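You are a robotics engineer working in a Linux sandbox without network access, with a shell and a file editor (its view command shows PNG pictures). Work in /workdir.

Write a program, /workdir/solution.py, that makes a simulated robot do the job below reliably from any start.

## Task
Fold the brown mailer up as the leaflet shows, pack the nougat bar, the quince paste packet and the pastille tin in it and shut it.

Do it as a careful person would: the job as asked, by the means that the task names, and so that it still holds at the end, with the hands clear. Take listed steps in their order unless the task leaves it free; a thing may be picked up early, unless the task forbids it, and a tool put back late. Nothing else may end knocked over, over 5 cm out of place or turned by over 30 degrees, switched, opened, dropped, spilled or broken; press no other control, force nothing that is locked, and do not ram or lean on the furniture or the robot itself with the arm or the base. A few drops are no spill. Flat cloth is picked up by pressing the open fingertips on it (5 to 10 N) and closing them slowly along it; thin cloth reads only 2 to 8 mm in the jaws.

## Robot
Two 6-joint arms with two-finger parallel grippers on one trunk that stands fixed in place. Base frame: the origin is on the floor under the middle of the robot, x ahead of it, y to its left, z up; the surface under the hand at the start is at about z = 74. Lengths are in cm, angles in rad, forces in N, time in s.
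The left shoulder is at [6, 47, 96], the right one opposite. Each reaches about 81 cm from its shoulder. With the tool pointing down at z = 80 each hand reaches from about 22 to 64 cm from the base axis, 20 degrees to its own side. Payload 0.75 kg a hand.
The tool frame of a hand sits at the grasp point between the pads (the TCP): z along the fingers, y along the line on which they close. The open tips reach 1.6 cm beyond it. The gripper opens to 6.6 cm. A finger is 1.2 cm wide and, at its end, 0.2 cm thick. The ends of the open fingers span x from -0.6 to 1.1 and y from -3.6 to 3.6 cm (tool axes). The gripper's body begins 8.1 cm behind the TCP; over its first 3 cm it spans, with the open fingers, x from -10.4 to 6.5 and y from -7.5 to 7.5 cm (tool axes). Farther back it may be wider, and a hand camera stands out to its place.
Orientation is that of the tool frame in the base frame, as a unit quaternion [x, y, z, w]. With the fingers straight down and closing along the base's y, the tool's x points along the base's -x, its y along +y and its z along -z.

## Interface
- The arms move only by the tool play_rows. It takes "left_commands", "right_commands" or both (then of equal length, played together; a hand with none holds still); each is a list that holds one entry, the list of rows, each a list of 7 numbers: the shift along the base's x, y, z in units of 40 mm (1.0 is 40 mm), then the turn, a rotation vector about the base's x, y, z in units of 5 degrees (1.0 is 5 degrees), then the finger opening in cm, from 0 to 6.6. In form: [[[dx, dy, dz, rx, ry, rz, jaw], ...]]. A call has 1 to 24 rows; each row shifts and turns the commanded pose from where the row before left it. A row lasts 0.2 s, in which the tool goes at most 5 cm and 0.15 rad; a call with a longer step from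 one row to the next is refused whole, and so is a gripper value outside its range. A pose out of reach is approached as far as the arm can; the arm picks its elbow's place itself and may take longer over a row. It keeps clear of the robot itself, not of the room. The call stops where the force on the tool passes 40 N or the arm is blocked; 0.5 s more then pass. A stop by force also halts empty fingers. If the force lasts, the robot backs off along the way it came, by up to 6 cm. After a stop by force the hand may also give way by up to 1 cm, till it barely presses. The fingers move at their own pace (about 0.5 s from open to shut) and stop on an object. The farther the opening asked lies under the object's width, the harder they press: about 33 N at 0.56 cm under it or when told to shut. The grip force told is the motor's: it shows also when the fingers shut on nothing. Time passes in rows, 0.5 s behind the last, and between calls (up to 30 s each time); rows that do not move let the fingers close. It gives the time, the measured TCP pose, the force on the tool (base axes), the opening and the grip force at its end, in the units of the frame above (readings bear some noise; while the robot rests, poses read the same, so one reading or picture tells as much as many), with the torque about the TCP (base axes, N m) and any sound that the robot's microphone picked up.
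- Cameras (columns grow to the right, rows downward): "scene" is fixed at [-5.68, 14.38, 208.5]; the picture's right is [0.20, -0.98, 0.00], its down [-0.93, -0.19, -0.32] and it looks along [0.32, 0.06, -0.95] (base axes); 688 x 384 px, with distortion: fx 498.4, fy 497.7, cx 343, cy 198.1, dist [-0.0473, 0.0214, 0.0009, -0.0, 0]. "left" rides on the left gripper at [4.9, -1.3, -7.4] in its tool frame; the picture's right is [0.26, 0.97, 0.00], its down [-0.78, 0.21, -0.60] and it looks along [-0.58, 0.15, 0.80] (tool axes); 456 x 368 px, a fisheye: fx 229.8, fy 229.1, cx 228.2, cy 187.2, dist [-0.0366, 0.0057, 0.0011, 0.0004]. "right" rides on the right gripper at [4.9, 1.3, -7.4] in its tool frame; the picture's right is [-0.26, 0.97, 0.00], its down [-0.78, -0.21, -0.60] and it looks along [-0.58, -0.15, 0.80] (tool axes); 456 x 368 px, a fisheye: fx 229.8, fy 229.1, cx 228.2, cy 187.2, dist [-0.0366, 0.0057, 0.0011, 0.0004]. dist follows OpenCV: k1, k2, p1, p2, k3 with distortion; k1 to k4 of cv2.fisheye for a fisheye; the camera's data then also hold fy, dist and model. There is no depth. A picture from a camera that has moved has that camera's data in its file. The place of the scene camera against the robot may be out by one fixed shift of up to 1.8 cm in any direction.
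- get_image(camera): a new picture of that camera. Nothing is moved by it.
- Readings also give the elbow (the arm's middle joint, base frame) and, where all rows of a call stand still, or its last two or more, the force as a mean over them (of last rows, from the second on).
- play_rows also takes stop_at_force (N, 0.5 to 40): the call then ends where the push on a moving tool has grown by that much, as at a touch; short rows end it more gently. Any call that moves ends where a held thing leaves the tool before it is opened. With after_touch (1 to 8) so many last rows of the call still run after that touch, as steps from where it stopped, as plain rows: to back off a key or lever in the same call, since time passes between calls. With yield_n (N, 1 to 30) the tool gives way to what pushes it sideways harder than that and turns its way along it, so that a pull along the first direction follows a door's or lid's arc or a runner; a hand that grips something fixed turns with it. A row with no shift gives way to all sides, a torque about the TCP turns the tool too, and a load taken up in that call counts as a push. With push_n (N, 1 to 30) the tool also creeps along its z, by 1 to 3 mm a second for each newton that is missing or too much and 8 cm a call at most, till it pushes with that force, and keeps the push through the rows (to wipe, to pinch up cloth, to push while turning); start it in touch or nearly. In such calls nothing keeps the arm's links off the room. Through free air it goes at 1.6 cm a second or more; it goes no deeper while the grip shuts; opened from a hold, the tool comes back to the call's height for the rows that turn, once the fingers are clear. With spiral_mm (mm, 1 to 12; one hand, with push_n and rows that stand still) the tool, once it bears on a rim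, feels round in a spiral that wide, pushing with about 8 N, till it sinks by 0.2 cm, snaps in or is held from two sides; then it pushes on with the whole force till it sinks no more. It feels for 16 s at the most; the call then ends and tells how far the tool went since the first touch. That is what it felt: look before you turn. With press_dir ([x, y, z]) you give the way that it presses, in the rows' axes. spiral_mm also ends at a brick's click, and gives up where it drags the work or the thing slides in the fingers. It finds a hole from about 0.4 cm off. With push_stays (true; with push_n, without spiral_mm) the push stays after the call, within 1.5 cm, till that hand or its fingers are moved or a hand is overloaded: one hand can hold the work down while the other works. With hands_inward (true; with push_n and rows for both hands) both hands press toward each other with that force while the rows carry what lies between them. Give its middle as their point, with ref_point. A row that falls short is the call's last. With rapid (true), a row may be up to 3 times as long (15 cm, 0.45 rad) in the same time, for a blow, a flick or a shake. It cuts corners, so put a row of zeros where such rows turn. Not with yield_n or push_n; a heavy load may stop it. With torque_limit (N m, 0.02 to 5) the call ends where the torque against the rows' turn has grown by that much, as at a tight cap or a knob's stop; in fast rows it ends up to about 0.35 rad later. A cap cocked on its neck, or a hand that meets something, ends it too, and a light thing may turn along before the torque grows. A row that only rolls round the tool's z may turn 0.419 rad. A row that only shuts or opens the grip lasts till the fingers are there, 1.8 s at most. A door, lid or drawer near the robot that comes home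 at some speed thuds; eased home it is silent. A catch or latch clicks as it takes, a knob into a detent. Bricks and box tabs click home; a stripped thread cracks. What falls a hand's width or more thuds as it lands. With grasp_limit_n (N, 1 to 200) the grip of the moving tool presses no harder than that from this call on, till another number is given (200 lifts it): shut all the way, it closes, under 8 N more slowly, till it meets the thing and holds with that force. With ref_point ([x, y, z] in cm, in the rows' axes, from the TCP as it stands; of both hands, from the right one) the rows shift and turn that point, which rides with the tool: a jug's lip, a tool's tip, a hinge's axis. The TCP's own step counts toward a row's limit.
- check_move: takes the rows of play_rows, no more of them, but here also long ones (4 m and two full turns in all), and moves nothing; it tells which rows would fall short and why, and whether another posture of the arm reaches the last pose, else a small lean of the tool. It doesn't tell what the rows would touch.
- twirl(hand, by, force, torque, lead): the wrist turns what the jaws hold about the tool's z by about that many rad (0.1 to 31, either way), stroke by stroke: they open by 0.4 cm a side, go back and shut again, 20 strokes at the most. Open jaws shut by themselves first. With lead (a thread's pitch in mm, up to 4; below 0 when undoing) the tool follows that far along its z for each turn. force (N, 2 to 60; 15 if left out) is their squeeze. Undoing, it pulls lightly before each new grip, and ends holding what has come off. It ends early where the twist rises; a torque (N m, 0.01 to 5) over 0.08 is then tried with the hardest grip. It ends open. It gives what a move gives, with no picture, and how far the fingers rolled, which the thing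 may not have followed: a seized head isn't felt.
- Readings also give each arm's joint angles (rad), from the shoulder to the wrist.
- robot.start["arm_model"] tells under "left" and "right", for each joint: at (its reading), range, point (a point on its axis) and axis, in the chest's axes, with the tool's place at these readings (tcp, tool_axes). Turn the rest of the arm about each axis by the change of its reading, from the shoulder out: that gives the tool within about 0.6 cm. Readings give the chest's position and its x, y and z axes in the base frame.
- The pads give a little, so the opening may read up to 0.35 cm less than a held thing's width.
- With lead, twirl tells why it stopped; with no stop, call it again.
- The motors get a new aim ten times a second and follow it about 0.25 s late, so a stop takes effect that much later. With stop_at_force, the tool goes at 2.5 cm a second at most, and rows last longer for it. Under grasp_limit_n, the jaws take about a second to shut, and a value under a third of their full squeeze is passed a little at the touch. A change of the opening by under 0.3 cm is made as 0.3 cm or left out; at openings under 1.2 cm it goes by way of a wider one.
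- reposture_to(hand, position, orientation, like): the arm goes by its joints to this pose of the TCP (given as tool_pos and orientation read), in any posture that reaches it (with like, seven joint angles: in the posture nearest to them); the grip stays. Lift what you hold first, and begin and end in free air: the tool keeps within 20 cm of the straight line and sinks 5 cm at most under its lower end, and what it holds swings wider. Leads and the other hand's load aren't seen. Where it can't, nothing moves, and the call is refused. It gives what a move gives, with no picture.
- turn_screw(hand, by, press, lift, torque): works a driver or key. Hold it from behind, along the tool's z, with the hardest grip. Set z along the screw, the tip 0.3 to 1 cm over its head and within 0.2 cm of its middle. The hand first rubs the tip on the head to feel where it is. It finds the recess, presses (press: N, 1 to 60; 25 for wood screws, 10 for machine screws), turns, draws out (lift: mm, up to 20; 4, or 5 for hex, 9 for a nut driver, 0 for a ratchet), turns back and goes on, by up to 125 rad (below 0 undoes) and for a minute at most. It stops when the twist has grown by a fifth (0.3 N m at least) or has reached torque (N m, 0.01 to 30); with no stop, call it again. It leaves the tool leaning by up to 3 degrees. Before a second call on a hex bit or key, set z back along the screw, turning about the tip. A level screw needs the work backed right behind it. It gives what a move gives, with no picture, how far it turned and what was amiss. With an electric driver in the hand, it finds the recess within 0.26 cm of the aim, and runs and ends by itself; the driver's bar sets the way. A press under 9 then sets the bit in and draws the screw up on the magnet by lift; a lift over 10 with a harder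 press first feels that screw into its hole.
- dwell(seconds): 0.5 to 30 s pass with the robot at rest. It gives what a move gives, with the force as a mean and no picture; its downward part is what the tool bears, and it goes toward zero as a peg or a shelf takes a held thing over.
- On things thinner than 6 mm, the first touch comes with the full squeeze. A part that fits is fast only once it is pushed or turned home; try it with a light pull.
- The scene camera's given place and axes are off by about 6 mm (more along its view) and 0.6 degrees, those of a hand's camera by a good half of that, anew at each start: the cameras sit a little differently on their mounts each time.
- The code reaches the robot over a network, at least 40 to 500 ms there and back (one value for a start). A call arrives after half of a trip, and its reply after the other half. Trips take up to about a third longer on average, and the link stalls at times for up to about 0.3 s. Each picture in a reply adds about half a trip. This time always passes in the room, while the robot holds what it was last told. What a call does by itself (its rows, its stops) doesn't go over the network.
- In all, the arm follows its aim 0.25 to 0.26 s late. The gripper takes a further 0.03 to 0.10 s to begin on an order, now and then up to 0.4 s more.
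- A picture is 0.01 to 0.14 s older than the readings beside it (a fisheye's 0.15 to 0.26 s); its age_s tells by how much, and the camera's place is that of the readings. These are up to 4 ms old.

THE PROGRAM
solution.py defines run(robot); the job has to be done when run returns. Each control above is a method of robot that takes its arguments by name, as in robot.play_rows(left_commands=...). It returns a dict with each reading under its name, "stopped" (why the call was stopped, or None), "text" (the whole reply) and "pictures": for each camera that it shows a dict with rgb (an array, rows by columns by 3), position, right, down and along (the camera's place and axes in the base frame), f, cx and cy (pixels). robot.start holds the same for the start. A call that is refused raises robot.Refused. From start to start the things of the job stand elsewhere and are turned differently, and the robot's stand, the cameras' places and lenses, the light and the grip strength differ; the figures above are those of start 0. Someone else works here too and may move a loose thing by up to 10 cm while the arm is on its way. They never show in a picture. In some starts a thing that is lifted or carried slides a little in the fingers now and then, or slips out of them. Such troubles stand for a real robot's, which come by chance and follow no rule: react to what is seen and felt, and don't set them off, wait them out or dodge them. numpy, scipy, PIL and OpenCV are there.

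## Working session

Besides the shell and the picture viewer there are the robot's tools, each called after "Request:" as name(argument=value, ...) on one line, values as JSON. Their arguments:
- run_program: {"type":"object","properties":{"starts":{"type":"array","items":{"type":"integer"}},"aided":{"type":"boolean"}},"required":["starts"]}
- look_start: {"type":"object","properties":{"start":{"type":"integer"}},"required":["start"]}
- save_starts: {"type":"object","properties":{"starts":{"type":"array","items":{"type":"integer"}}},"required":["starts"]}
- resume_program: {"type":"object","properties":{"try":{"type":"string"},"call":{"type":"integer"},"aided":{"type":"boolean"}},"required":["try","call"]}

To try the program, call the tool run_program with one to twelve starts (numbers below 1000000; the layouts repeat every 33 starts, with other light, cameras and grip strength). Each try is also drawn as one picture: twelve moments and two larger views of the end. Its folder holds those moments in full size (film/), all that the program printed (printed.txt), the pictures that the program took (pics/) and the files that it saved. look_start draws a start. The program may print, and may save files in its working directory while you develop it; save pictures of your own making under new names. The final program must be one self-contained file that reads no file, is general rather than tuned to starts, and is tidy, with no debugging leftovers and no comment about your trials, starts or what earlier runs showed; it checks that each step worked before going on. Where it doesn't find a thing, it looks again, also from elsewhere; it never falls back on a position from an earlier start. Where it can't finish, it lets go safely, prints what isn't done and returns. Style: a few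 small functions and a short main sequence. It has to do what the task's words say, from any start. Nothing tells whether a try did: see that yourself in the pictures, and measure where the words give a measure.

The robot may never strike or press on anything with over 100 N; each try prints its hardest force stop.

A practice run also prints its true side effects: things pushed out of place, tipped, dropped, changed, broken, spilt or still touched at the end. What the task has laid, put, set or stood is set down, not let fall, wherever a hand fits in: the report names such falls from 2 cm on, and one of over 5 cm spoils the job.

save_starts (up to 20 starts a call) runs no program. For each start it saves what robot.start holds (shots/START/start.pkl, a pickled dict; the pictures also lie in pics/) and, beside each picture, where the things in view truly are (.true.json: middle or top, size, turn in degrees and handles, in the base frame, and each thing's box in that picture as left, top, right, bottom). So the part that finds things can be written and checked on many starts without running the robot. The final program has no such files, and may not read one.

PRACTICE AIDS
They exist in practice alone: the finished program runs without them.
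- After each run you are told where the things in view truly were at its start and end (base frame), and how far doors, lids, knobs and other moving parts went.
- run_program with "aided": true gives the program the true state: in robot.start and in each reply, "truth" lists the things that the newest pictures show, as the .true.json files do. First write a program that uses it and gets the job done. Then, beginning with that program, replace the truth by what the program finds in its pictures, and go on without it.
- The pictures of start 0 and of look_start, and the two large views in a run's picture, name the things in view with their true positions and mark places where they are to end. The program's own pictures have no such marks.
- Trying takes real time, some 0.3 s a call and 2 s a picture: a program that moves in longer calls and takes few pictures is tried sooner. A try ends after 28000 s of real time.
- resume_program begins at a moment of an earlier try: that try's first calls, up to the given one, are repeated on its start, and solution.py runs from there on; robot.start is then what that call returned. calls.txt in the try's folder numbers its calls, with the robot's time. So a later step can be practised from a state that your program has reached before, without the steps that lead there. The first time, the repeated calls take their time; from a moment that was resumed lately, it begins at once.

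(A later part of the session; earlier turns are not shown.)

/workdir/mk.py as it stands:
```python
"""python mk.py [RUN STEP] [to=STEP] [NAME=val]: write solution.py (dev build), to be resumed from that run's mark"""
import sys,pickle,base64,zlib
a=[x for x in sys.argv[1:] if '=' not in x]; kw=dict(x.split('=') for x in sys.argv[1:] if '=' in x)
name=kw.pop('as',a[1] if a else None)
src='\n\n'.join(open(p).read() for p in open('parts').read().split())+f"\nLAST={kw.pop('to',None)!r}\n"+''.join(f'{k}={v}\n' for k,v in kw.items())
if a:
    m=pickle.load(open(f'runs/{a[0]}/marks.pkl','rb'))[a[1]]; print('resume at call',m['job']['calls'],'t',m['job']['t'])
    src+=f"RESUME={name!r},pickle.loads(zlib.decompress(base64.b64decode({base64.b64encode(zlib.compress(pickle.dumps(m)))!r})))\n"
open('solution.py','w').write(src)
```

```bash
cd /workdir && ls && wc -l motion.py vision.py hands.py steps.py dev.py exp.py mk.py
```

```text
build.py
cam.py
comp.py
dev.py
exp.py
exp2.py
exp_.py
exp_main.py
fake.py
fing.py
fing2.py
fing3.py
fitfric.py
fitk.py
hands.py
jt.py
kin.py
l.sh
lg.sh
lib0.py
loc.py
log.txt
mk.py
mont.py
motion.py
old
parts
pics
pnp.py
prim.py
rp.py
rq.py
runs
shots
sim.py
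solution.py
start0
steps.py
sv.py
tmp
top.py
tr.py
vision.py
vt.py
vt2.py
  237 motion.py
  284 vision.py
  137 hands.py
  561 steps.py
   72 dev.py
   29 exp.py
    9 mk.py
 1329 total
```

```bash
cd /workdir && cat motion.py
```

```text
import re
from contextlib import suppress
from itertools import zip_longest

import numpy as np
import cv2
from scipy.optimize import least_squares
from scipy.spatial.transform import Rotation as Rot

X, Y, Z = np.eye(3)
HANDS = ('left', 'right')
JOINTS = [0, 1, 3, 4, 5, 6]                 # the readings list one joint that is fixed
TIP = np.array([0.4, 0.0, 1.55])            # middle of the fingers' ends, in tool axes
SLACK = np.array([0.003, 0.016, 0.008, 0.002, 0.005, 0.002])   # lag of each joint by friction, rad
STIFF = np.array([350, 265, 227, 60, 60, 30]) * 100            # of each joint, N cm per rad
BULK = np.array([(-0.8, 7.5, -9.7), (-0.8, -7.5, -9.7), (-10.8, 0, -9.7), (6.1, 0, -9.7)])   # the gripper's body, from TIP
STAND = (17.5, 83.8)                        # how far ahead and how high the robot's stand reaches


class Failed(Exception):
    pass


def unit(v):
    return np.asarray(v, float) / np.linalg.norm(v)


def turn(axis, deg):
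    return cv2.Rodrigues(unit(axis) * np.radians(deg))[0]


def frame(z, y):
    z = unit(z)
    y = unit(y - z * np.dot(y, z))
    return np.column_stack([np.cross(y, z), y, z])


def rotvec(R):
    return Rot.from_matrix(R).as_rotvec()


class Arm:
    """Kinematics of one arm, and what it was last told."""

    def __init__(self, start, hand):
        model, chest = start['arm_model'][hand], np.array(start['chest position'])
        self.q0 = np.array(model['at'])[JOINTS]
        self.range = np.array(model['range'])[JOINTS]
        self.points = np.array(model['point'])[JOINTS] + chest
        self.axes = np.array([unit(model['axis'][j]) for j in JOINTS])
        self.cross = [np.cross(np.eye(3), a) for a in self.axes]
        self.R0 = Rot.from_matrix(np.array(model['tool_axes']).T).as_matrix()
        self.tip0 = np.array(model['tcp']) + chest + self.R0 @ TIP
        self.hand = hand
        self.zero = np.zeros(6)             # true joint angles less their readings
        self.read(start)
        self.forget()

    def read(self, reply):
        R = Rot.from_quat(reply[self.hand + '_orientation']).as_matrix()
        q = np.array(reply[self.hand + '_joint angles'])[JOINTS]
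        self.q = self.ik(reply[self.hand + '_tool_pos'] + R @ TIP, R, q)[0] if abs(q[4]) > 0.3 else q
        self.opening = reply[self.hand + '_opening']
        self.force = np.array(reply[self.hand + '_force'])

    def fk(self, q):
        R, t, points, axes = np.eye(3), np.zeros(3), [], []
        for a, K, p, d in zip(self.axes, self.cross, self.points, q - self.q0):
            points.append(R @ p + t)
            axes.append(R @ a)
            step = np.eye(3) + np.sin(d) * K + (1 - np.cos(d)) * K @ K
            t, R = t + R @ (p - step @ p), R @ step
        tip, axes = R @ self.tip0 + t, np.array(axes)
        return tip, R @ self.R0, np.vstack([np.cross(axes, tip - np.array(points)).T, axes.T])

    def ik(self, tip, R, q):
        for _ in range(60):
            p, S, J = self.fk(q)
            miss = np.r_[tip - p, 20 * rotvec(R @ S.T)]
            if np.abs(miss).max() < 2e-3:
                break
            J[3:] *= 20
            d = np.linalg.solve(J.T @ J + 0.05 * np.eye(6), J.T @ miss)
            q = q + d * min(1, 0.3 / np.abs(d).max())
        return q, np.abs(miss).max()

    def posture(self, tip, R):
        """Joint angles for a pose, with the wrist bent the usual way; None if it is out of reach."""
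        for roll, spin in ((0, 0), (0, 2), (0, -2), (1.5, -1), (-1.5, 1)):
            q, miss = self.ik(tip, R, np.array([0.8 if self.hand == 'right' else -0.8, 0.5, 1.3, roll, 1.2, spin]))
            if q[4] < 0:
                q = q * [1, 1, 1, 1, -1, 1] + [0, 0, 0, np.pi, 0, np.pi]
            q = (q + np.pi) % (2 * np.pi) - np.pi
            if miss < 0.1 and self.allows(q, 0.03):
                return q
        return None

    def fits(self, tip, R):
        """Whether a pose is within reach, off the wrist's dead point and clear of the robot's stand."""
        if any(x < STAND[0] - 3 * (z > STAND[1]) for x, _, z in tip + BULK @ R.T):
            return False
        q = self.posture(tip, R)
        return q is not None and q[4] > 0.25 and self.allows(q, 0.07)

    def allows(self, q, margin=0):
        return np.all(q - self.zero > self.range[:, 0] + margin) and np.all(q - self.zero < self.range[:, 1] - margin)

    def pose(self):
        return self.fk(self.q + self.zero)[:2]

    def forget(self):
        """Take the command to lie where the arm is, as it does at the start and after a stop."""
        self.told = self.goal = self.turned = self.q    # the command, the same less friction, and where it last turned
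        self.way = np.zeros(6)
        self.aim = (*self.pose(), min(6.6, self.opening), np.zeros(3))

    def settle(self):
        """In free air the readings tell where the command lies."""
        sliding = np.abs(self.goal - self.turned) > 0.01
        self.told = self.q + np.where(sliding, SLACK * self.way, np.clip(self.told - self.q, -SLACK, SLACK))
        self.goal = self.q

    def solve(self, poses):
        """Joint readings for these true poses, plus what the soft joints give under each push."""
        q, goals = self.q + self.zero, []
        for tip, R, _, push in poses:
            q, miss = self.ik(tip, R, q)
            if miss > 0.3 or not self.allows(q):
                raise Failed(f'the {self.hand} hand cannot reach {np.round(tip)} {miss:.1f} {q.round(2)}')
            goals.append(q - self.zero + push @ self.fk(q)[2][:3] / STIFF)
        return goals

    def rows(self, goals, poses):
        """Rows that lead the rubbing joints through these goals."""
        rows, (p0, R0, _) = [], self.fk(self.told)
        for goal, pose in zip(goals, poses):
            change = goal - self.goal
            moved = (np.abs(change) > 0.003) | (change * self.way > 0)
            self.turned = np.where(moved & (change * self.way <= 0), self.goal, self.turned)
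            self.way, self.goal = np.where(moved, np.sign(change), self.way), np.where(moved, goal, self.goal)
            self.told, self.aim = goal + SLACK * self.way, pose
            p, R, _ = self.fk(self.told)
            shift, spin = (p - R @ TIP) - (p0 - R0 @ TIP), rotvec(R @ R0.T)
            cut = min(1, 4.9 / (np.linalg.norm(shift) + 1e-9), 0.148 / (np.linalg.norm(spin) + 1e-9))
            rows.append([float(v) for v in (*shift * cut / 4, *np.degrees(spin) * cut / 5, np.clip(pose[2], 0, 6.6))])
            R1 = Rot.from_rotvec(spin * cut).as_matrix() @ R0
            p0, R0 = p0 - R0 @ TIP + shift * cut + R1 @ TIP, R1
        self.told = self.ik(p0, R0, self.told)[0]
        return rows


def spread(paths, step, angle):
    """Cut the hands' paths into common steps."""
    n = max(map(len, paths.values()))
    paths = {h: p + [p[-1]] * (n - len(p)) for h, p in paths.items()}
    out = {h: [] for h in paths}
    for k in range(1, n):
        legs = {h: (p[k - 1], p[k], rotvec(p[k][1] @ p[k - 1][1].T)) for h, p in paths.items()}
        size = max(max(np.linalg.norm(b[0] - a[0]) / step, np.linalg.norm(w) / angle, np.linalg.norm(b[3] - a[3]) / 6)
                   for a, b, w in legs.values())
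        for t in np.linspace(0, 1, 1 + max(1, int(size + 0.999)))[1:]:
            for h, (a, b, w) in legs.items():
                tip, jaw, push = (a[i] + (b[i] - a[i]) * t for i in (0, 2, 3))
                out[h].append((tip, Rot.from_rotvec(w * t).as_matrix() @ a[1], jaw, push))
    return out


class Body:
    """Both arms, moved by the true poses of their fingertips."""

    def __init__(self, robot):
        self.robot = robot
        self.arm = {h: Arm(robot.start, h) for h in HANDS}
        self.heard = ''

    def note(self, reply):
        for arm in self.arm.values():
            arm.read(reply)
        self.heard += reply['text']

    def move(self, paths, step=2.5, angle=0.11, rest=0, free=False, may_stop=False, **options):
        """Take each hand through its waypoints (tip, R, jaw, push); None or a missing item stays as it was."""
        full = {h: [self.arm[h].aim] for h in paths}
        for h, path in paths.items():
            for point in path:
                full[h].append(tuple(a if b is None else b for a, b in zip_longest(full[h][-1], point)))
        poses = {h: p + p[-1:] * rest for h, p in spread(full, step, angle).items()}
        goals = {h: self.arm[h].solve(p) for h, p in poses.items()}
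        k = 0
        while k < len(next(iter(poses.values()))):
            rows = {h + '_commands': [self.arm[h].rows(goals[h][k:k + 24], poses[h][k:k + 24])] for h in paths}
            reply = self.robot.play_rows(**rows, **options)
            self.note(reply)
            stop = reply['stopped'] or 'out of reach' * ('out of reach' in reply['text'])
            if stop:
                self.regain([h for h in HANDS if h not in paths])
            if stop: print('  STOP', stop[:90])  #dev
            if slip := re.search(r'row (\d+).*left the tool', stop):    # card slides through the fingers all the time
                k += int(slip[1])
            elif not stop:
                k += 24
            elif may_stop:
                return
            else:
                raise Failed(f'a move was stopped: {stop}')
        for h in paths if free else ():
            self.arm[h].settle()

    def regain(self, idle):
        """A stop cancels the commands of both hands: give an idle hand its push back."""
        pushes = {h: [self.arm[h].aim] for h in idle if self.arm[h].aim[3].any()}
        for arm in self.arm.values():
            arm.forget()
        if pushes:
            self.move(pushes, may_stop=True)

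    def grip(self, hand, jaw, **options):
        """Move the fingers alone. With the wrist bent under a load the robot reports a stop, which does no harm."""
        self.move({hand: [(None, None, jaw)]}, may_stop=True, **options)
        self.arm[hand].aim = (*self.arm[hand].aim[:2], jaw, self.arm[hand].aim[3])

    def travel(self, paths, **options):
        """A quick move through free air."""
        self.move({h: self.swing(h, *path[0][:3]) + path[1:] for h, path in paths.items()},
                  step=4, angle=0.14, rest=1, free=True, **options)

    def swing(self, hand, tip, R, jaw):
        """Waypoints to a pose by way of the joints, so that the wrist turns the way it can."""
        arm = self.arm[hand]
        q0, q1 = arm.q + arm.zero, arm.posture(tip, R)
        if q1 is None:
            raise Failed(f'the {hand} hand cannot reach {np.round(tip)}')
        path = []
        for t in np.linspace(0, 1, int(np.abs(q1 - q0).max() / 0.1) + 2)[1:]:
            p, S, _ = arm.fk(q0 + t * (q1 - q0))
            path.append((np.r_[p[:2], max(p[2], arm.aim[0][2] * (1 - t) + tip[2] * t)], S, jaw))
        return path
```

```bash
cd /workdir && cat vision.py
```

```text
TABLE = 74.0
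CARD = 0.27
THICK = 1.6                                 # of all three goods
GOODS = {                                   # length, width, range of hue, least saturation
    'pastille tin': (7.2, 4.8, (240, 290), 0.22),
    'quince paste packet': (8.5, 4.5, (5, 29), 0.36),
    'nougat bar': (11, 3.6, (40, 66), 0.45)}
CELL = 0.2
GRID = np.stack(np.meshgrid(np.arange(6, 86, CELL), np.arange(-64, 72, CELL), [0.0]), -1)[:, :, 0]


def panels():
    """The blank's panels as (parent, outline), in cm with u to the right and v toward the lid.

    Outlines run anticlockwise and begin with their crease."""
    found = {
        'base': (None, [(-9.33, -5.65), (9.33, -5.65), (9.33, 5.65), (-9.33, 5.65)]),
        'front': ('base', [(9, -5.65), (-9, -5.65), (-9, -12.1), (9, -12.1)]),
        'back': ('base', [(-9, 5.65), (9, 5.65), (9, 12.14), (-9, 12.14)]),
        'lid': ('back', [(-8.25, 12.14), (8.25, 12.14), (8.25, 23.1), (-8.25, 23.1)]),
        'tuck': ('lid', [(-7.85, 23.1), (7.85, 23.1), (7.75, 27.6), (7.1, 28.7), (5.9, 29.15), (-5.9, 29.15),
                         (-7.1, 28.7), (-7.75, 27.6)])}
    ear = [(9, 12.0), (9, 6.0), (14.35, 6.05), (14.35, 10.35), (12.2, 11.7)]
    half = {
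        'outer': ('base', [(9.33, 5.8), (9.33, -5.8), (15.84, -5.8), (15.84, 5.8)]),
        'top': ('outer', [(15.84, 5.45), (15.84, -5.45), (16.5, -5.45), (16.5, 5.45)]),
        'inner': ('top', [(16.5, 5.4), (16.5, -5.4), (22.92, -5.1), (22.92, 5.1)]),
        'front ear': ('front', [(u, -v) for u, v in ear[1::-1] + ear[:1:-1]]),
        'back ear': ('back', ear),
        'wing': ('lid', [(8.25, 22.65), (8.25, 12.55), (9.5, 12.7), (10.6, 13.3), (11.9, 14.3), (13, 15.7),
                         (13.9, 17.1), (13.9, 20.6)])}
    for name, (parent, outline) in half.items():
        mirrored = [(-u, v) for u, v in outline[1::-1] + outline[:1:-1]]
        for side, points in (('right ', outline), ('left ', mirrored)):
            found[side + name] = (side + parent if parent in half else parent, points)
    return {name: (parent, np.array(points, float)) for name, (parent, points) in found.items()}


PANELS = panels()
CREASES = list(PANELS)[1:]


def rim(outline, gap=0.5):
    """Points along an outline, with the outward normal at each."""
    points, normals = [], []
    for a, b in zip(outline, np.roll(outline, -1, 0)):
        n = max(1, int(np.linalg.norm(b - a) / gap))
        t = unit(b - a)
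        points += [(*(a + (b - a) * (k + 0.5) / n), 0) for k in range(n)]
        normals += [(t[1], -t[0], 0)] * n
    return np.array(points), np.array(normals)


RIMS = {name: rim(outline) for name, (_, outline) in PANELS.items()}


def fold(x):
    """Where each panel lies, as (R, t) for points of the flat blank, given the pose and the creases in x."""
    u, v, z, yaw = x['pose']
    place = {'base': (turn(Z, yaw), np.array([u, v, z]))}
    for name in CREASES:
        parent, outline = PANELS[name]
        R, t = place[parent]
        hinge, bend = np.array([*outline[0], CARD / 2]), turn([*(outline[1] - outline[0]), 0], x[name])
        place[name] = R @ bend, t + R @ (hinge - bend @ hinge)
    return place


def cast(place, eye, points):
    """The first panel on the way from the eye to each point: how far (1 is at the point), and its normal."""
    near, normal = np.full(len(points), np.inf), np.zeros((len(points), 3))
    for name, (R, t) in place.items():
        outline = PANELS[name][1]
        origin, rays = (eye - t) @ R, (points - eye) @ R
        far = (CARD / 2 - origin[2]) / (rays[:, 2] + 1e-12)
        hits = origin[:2] + rays[:, :2] * far[:, None]
        edges = np.roll(outline, -1, 0) - outline
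        inward = np.c_[-edges[:, 1], edges[:, 0]] / np.linalg.norm(edges, axis=1)[:, None]
        first = np.all(hits @ inward.T > (outline * inward).sum(1) - 0.12, axis=1) & (far > 0) & (far < near)
        near[first], normal[first] = far[first], R[:, 2]
    return near, normal


def grey(picture):
    """The colour that grey things have in this camera."""
    pixels = np.asarray(picture['rgb'], np.float32)[::3, ::3].reshape(-1, 3)
    pixels = pixels[(pixels.min(1) > 45) & (pixels.max(1) < 250)]
    tints, tint = np.log(pixels / pixels[:, 1:2]), np.zeros(3, np.float32)
    for width in (0.25, 0.15, 0.1, 0.06, 0.06):
        tint = np.median(tints[np.abs(tints - tint).max(1) < width], 0)
    return np.exp(tint)


class View:
    """One picture, with the readings that place its camera."""

    def __init__(self, name, picture, arm=None, tint=1):
        self.name, self.data, self.arm = name, picture, arm
        self.at = np.array(picture['position'], float)
        self.axes = np.array([picture[k] for k in ('right', 'down', 'along')], float).T
        self.rgb = cv2.GaussianBlur(np.asarray(picture['rgb'], np.float32) / tint, (0, 0), 0.7)
        self.light = self.rgb.mean(-1)
        self.warm = (self.rgb[..., 0] - self.rgb[..., 2]) / (self.rgb.sum(-1) + 15)
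        if arm:
            self.q, self.opening = arm.q, arm.opening
            tip, R, _ = arm.fk(arm.q)
            self.at, self.axes = (self.at - tip) @ R, R.T @ self.axes

    def camera(self, x):
        """The camera's place and axes in the base frame."""
        if not self.arm:
            return self.at + x['scene'][:3], Rot.from_rotvec(x['scene'][3:]).as_matrix() @ self.axes
        tip, R, _ = self.arm.fk(self.q + x[self.name + ' joints'])
        return tip + R @ (self.at + x[self.name + ' mount']), R @ self.axes

    def project(self, camera, points):
        a, b, depth = np.moveaxis((points - camera[0]) @ camera[1], -1, 0)
        k = self.data['dist']
        if self.data['model'] == 'fisheye':
            r = np.hypot(a, b) + 1e-9
            t = np.arctan2(r, depth)
            scale = t * np.polyval([k[3], k[2], k[1], k[0], 1], t * t) / r
            a, b = a * scale, b * scale
        else:
            a, b = a / depth, b / depth
            r2 = a * a + b * b
            scale = np.polyval([k[4], k[1], k[0], 1], r2)
            a, b = (a * scale + 2 * k[2] * a * b + k[3] * (r2 + 2 * a * a),
                    b * scale + 2 * k[3] * a * b + k[2] * (r2 + 2 * b * b))
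        return np.stack([a * self.data['f'] + self.data['cx'], b * self.data['fy'] + self.data['cy']], -1)

    def overhead(self, x, z):
        """Hue, saturation and value of the level z, on the cells of GRID; black where it is out of sight."""
        camera, points = self.camera(x), GRID + z * Z
        pixels = self.project(camera, points).astype(np.float32)
        sight = points - camera[0]
        pixels[sight @ camera[1][:, 2] < 0.5 * np.linalg.norm(sight, axis=-1)] = -9
        return cv2.cvtColor(cv2.remap(self.rgb / 255, pixels, None, cv2.INTER_LINEAR), cv2.COLOR_RGB2HSV)

    def across(self, camera, points, along, outward):
        """The pixels of points on an edge, and the edge's outward normal in the picture."""
        pixels = self.project(camera, points)
        t = self.project(camera, points + 0.05 * along) - pixels
        normal = t[:, ::-1] * [1, -1] / (np.linalg.norm(t, axis=1)[:, None] + 1e-9)
        out = ((self.project(camera, points + 0.05 * outward) - pixels) * normal).sum(1)
        return pixels, normal * np.where(out < 0, -1, 1)[:, None]

    def profiles(self, image, pixels, normal, reach):
        """The image just inside and just outside of each place up to `reach` pixels across an edge."""
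        steps = np.arange(-reach - 1.5, reach + 1.6, 0.5)
        grid = (pixels[:, None] + normal[:, None] * steps[:, None]).astype(np.float32)
        values = cv2.remap(image, grid[..., 0], grid[..., 1], cv2.INTER_LINEAR)
        return steps[3:-3], values[:, :-6], values[:, 6:]


def find_good(view, x, name):
    """A good's middle, its turn, and by how much its outline is off the true size; None if it doesn't show."""
    length, width, hues, least = GOODS[name]
    masks = [cv2.morphologyEx(cv2.inRange(view.overhead(x, z), (hues[0], least, 0.12), (hues[1], 1, 2)),
                              cv2.MORPH_CLOSE, np.ones((5, 5))) for z in (TABLE, TABLE + THICK)]
    mask = cv2.morphologyEx(masks[0] & masks[1], cv2.MORPH_OPEN, np.ones((4, 4)))
    found = []
    for outline in cv2.findContours(mask, cv2.RETR_EXTERNAL, cv2.CHAIN_APPROX_SIMPLE)[0]:
        middle, size, yaw = cv2.minAreaRect(outline)
        off = CELL * (np.sort(size) + 1) - (width, length)
        if cv2.contourArea(outline) * CELL ** 2 > 0.25 * length * width and off.max() < 2.5:
            found.append((GRID[0, 0] + CELL * np.array([*middle, 0]), yaw + 90 * (size[1] > size[0]), np.abs(off).max()))
    return min(found, key=lambda f: f[2], default=None)


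def find_blank(views, x):
    """The pose at which the flat blank covers the most brown and the least bare table."""
    votes = 0
    for view in views:
        hue, saturation, value = np.moveaxis(view.overhead(x, TABLE), -1, 0)
        votes += (value > 0.22) * np.where((abs(hue - 34) < 7) & (abs(saturation - 0.36) < 0.15), 1, -1.0 * (value > 0.33))
    votes, cell, best = cv2.resize(np.float32(votes), None, fx=0.25, fy=0.25, interpolation=cv2.INTER_AREA), 4 * CELL, []
    for yaw in range(-180, 180, 4):
        stamp = np.zeros((81, 81), np.float32)
        for _, outline in PANELS.values():
            cv2.fillConvexPoly(stamp, np.int32(np.round(outline @ turn(Z, yaw)[:2, :2].T / cell + 40)), 1)
        _, score, _, cells = cv2.minMaxLoc(cv2.filter2D(votes, -1, stamp, borderType=cv2.BORDER_CONSTANT))
        best.append((score, *(GRID[0, 0, :2] + cell * (np.array(cells) + 0.375)), TABLE, yaw))
    return np.array(max(best)[1:])


def finger_edges(opening):
    """Points on the outline of the two fingers' ends from TIP, the way along it and the way out of it."""
    found = []
    for s in (-1, 1):
        near, far = (np.array([x, s * (opening / 2 - 0.07), 1.35]) - TIP for x in (0.98, -0.04))
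        for p, along, out, span in ((far, near - far, (0, -s, 1), np.linspace(0.2, 0.8, 7)),
                                    (near, (0.18, s * 0.5, -1), (1, s, 0), np.linspace(0.3, 3, 9)),
                                    (far, (-0.35, s * 0.09, -1), (-1, -s, 0), np.linspace(0.3, 3, 9))):
            found += [(p + np.array(along) * t, along, out) for t in span]
    return np.array(found, float).transpose(1, 0, 2)


def camera_mount(views):
    """How far a hand's camera sits off its stated place, from where the open fingers show."""
    shift = np.zeros(3)
    for reach in (24, 16, 10, 5, 3):
        found = []
        for view in views:
            points, along, out = finger_edges(view.opening)
            pixels, normal = view.across((view.at + shift, view.axes), points, along, out)
            steps, inside, outside = view.profiles(view.light, pixels, normal, reach)
            step = (outside - inside) / (outside + inside + 60)
            good = step.max(1) > 0.05
            found.append((view, points[good], (pixels + normal * steps[step.argmax(1), None])[good], normal[good]))

        def misses(s):
            return np.concatenate([((v.project((v.at + s, v.axes), p) - seen) * n).sum(1) for v, p, seen, n in found] + [s])
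        shift = least_squares(misses, shift, loss='cauchy', f_scale=max(0.6, reach / 5)).x
    return shift


def card_edges(view, x, reach, names=PANELS):
    """Match the panels' edges that should show with steps of colour or shade in the picture.

    Gives for each edge point its panel, its place on the blank, the matched pixel, the normal there and a weight."""
    place, camera = fold(x), view.camera(x)
    which = np.concatenate([[list(PANELS).index(n)] * len(RIMS[n][0]) for n in names])
    flat, out = (np.vstack([RIMS[n][k] for n in names]) for k in (0, 1))
    R, t = (np.array([place[n][k] for n in PANELS])[which] for k in (0, 1))
    out, face = np.einsum('nij,nj->ni', R, out), R[:, :, 2]
    sight = np.einsum('nij,nj->ni', R, flat) + t - camera[0]
    flat[:, 2] = CARD * (((sight * out).sum(1) > 0) == ((sight * face).sum(1) < 0))
    points = np.einsum('nij,nj->ni', R, flat) + t
    along, distance = np.cross(face, out), np.linalg.norm(sight, axis=1)
    aside = np.cross(sight, along)
    aside *= (np.sign((aside * out).sum(1)) / np.linalg.norm(aside, axis=1))[:, None]
    pixels, normal = view.across(camera, points, along, aside)
    behind, other = cast(place, camera[0], points + aside * 0.4)
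    hidden = (1 - cast(place, camera[0], points + aside * 0.2)[0]) * distance > 0.8
    free, stepped = np.isinf(behind), np.abs((other * face).sum(1)) < 0.87
    steps, inside, outside = view.profiles(view.warm, pixels, normal, reach)
    _, lit, beyond = view.profiles(view.light, pixels, normal, reach)
    card = (inside > 0.07) & (inside < 0.33) & (lit > 25)
    colour = (inside - outside) / 0.05 * (outside < 0.11) * (beyond > 0.62 * lit)
    shade = np.abs(lit - beyond) / (lit + beyond + 10) / 0.04 * (outside > 0.07) * (outside < 0.33)
    score = np.where(free[:, None], colour, shade) * card
    best = (np.minimum(score, 4 + 0.1 * score) * (1 - 0.3 * (steps / reach) ** 2)).argmax(1)
    shown = ~hidden & (free | stepped) & (view.profiles(view.light, pixels, normal, 0)[1][:, 0] > 12)
    weight = (score[np.arange(len(best)), best] > 1) * np.where(free, 1, 0.4)
    return [a[shown] for a in (which, flat, pixels + normal * steps[best, None], normal, weight)]


def fit(views, x, spread, reaches=(14, 8, 4, 2.5)):
    """Adjust the entries of x that `spread` names, with their uncertainties, till the model lies on the pictures.

    Gives the new x and the number of edge points that agree with it."""
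    sizes = np.cumsum([np.size(x[k]) for k in spread])[:-1]
    scale = np.concatenate([np.broadcast_to(s, np.size(x[k])) for k, s in spread.items()])

    def state(d):
        return {**x, **{k: x[k] + part.reshape(np.shape(x[k])) for k, part in zip(spread, np.split(d * scale, sizes))}}

    def misses(d):
        y = state(d)
        place = fold(y)
        R, t = (np.array([place[n][k] for n in PANELS]) for k in (0, 1))
        return np.concatenate([((view.project(view.camera(y), np.einsum('nij,nj->ni', R[which], flat) + t[which])
                                 - seen) * normal).sum(1) for view, (which, flat, seen, normal, _) in found])

    d = np.zeros(len(scale))
    for reach in reaches:
        found = [(view, card_edges(view, state(d), reach)) for view in views]
        weight = np.concatenate([edges[4] for _, edges in found])
        miss = misses(d)
        J = np.array([(misses(d + step) - miss) / 0.01 for step in np.eye(len(d)) * 0.01]).T
        start, width = d, reach
        for _ in range(12):
            width = max(0.8, reach / 6, width * 0.7)
            trust = 0.15 * weight / (1 + ((miss + J @ (d - start)) / width) ** 2) ** 2 / width
            d = np.linalg.solve(J.T * trust @ J + np.eye(len(d)), J.T * trust @ (J @ start - miss))
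    return state(d), int(((np.abs(misses(d)) < 1.5) & (weight > 0)).sum())


def unknown():
    x = {name: 0.0 for name in CREASES}
    for hand in HANDS:
        x.update({hand + ' joints': np.zeros(6), hand + ' mount': np.zeros(3)})
    return {**x, 'scene': np.zeros(6), 'pose': np.array([0, 0, TABLE, 0.0])}
```

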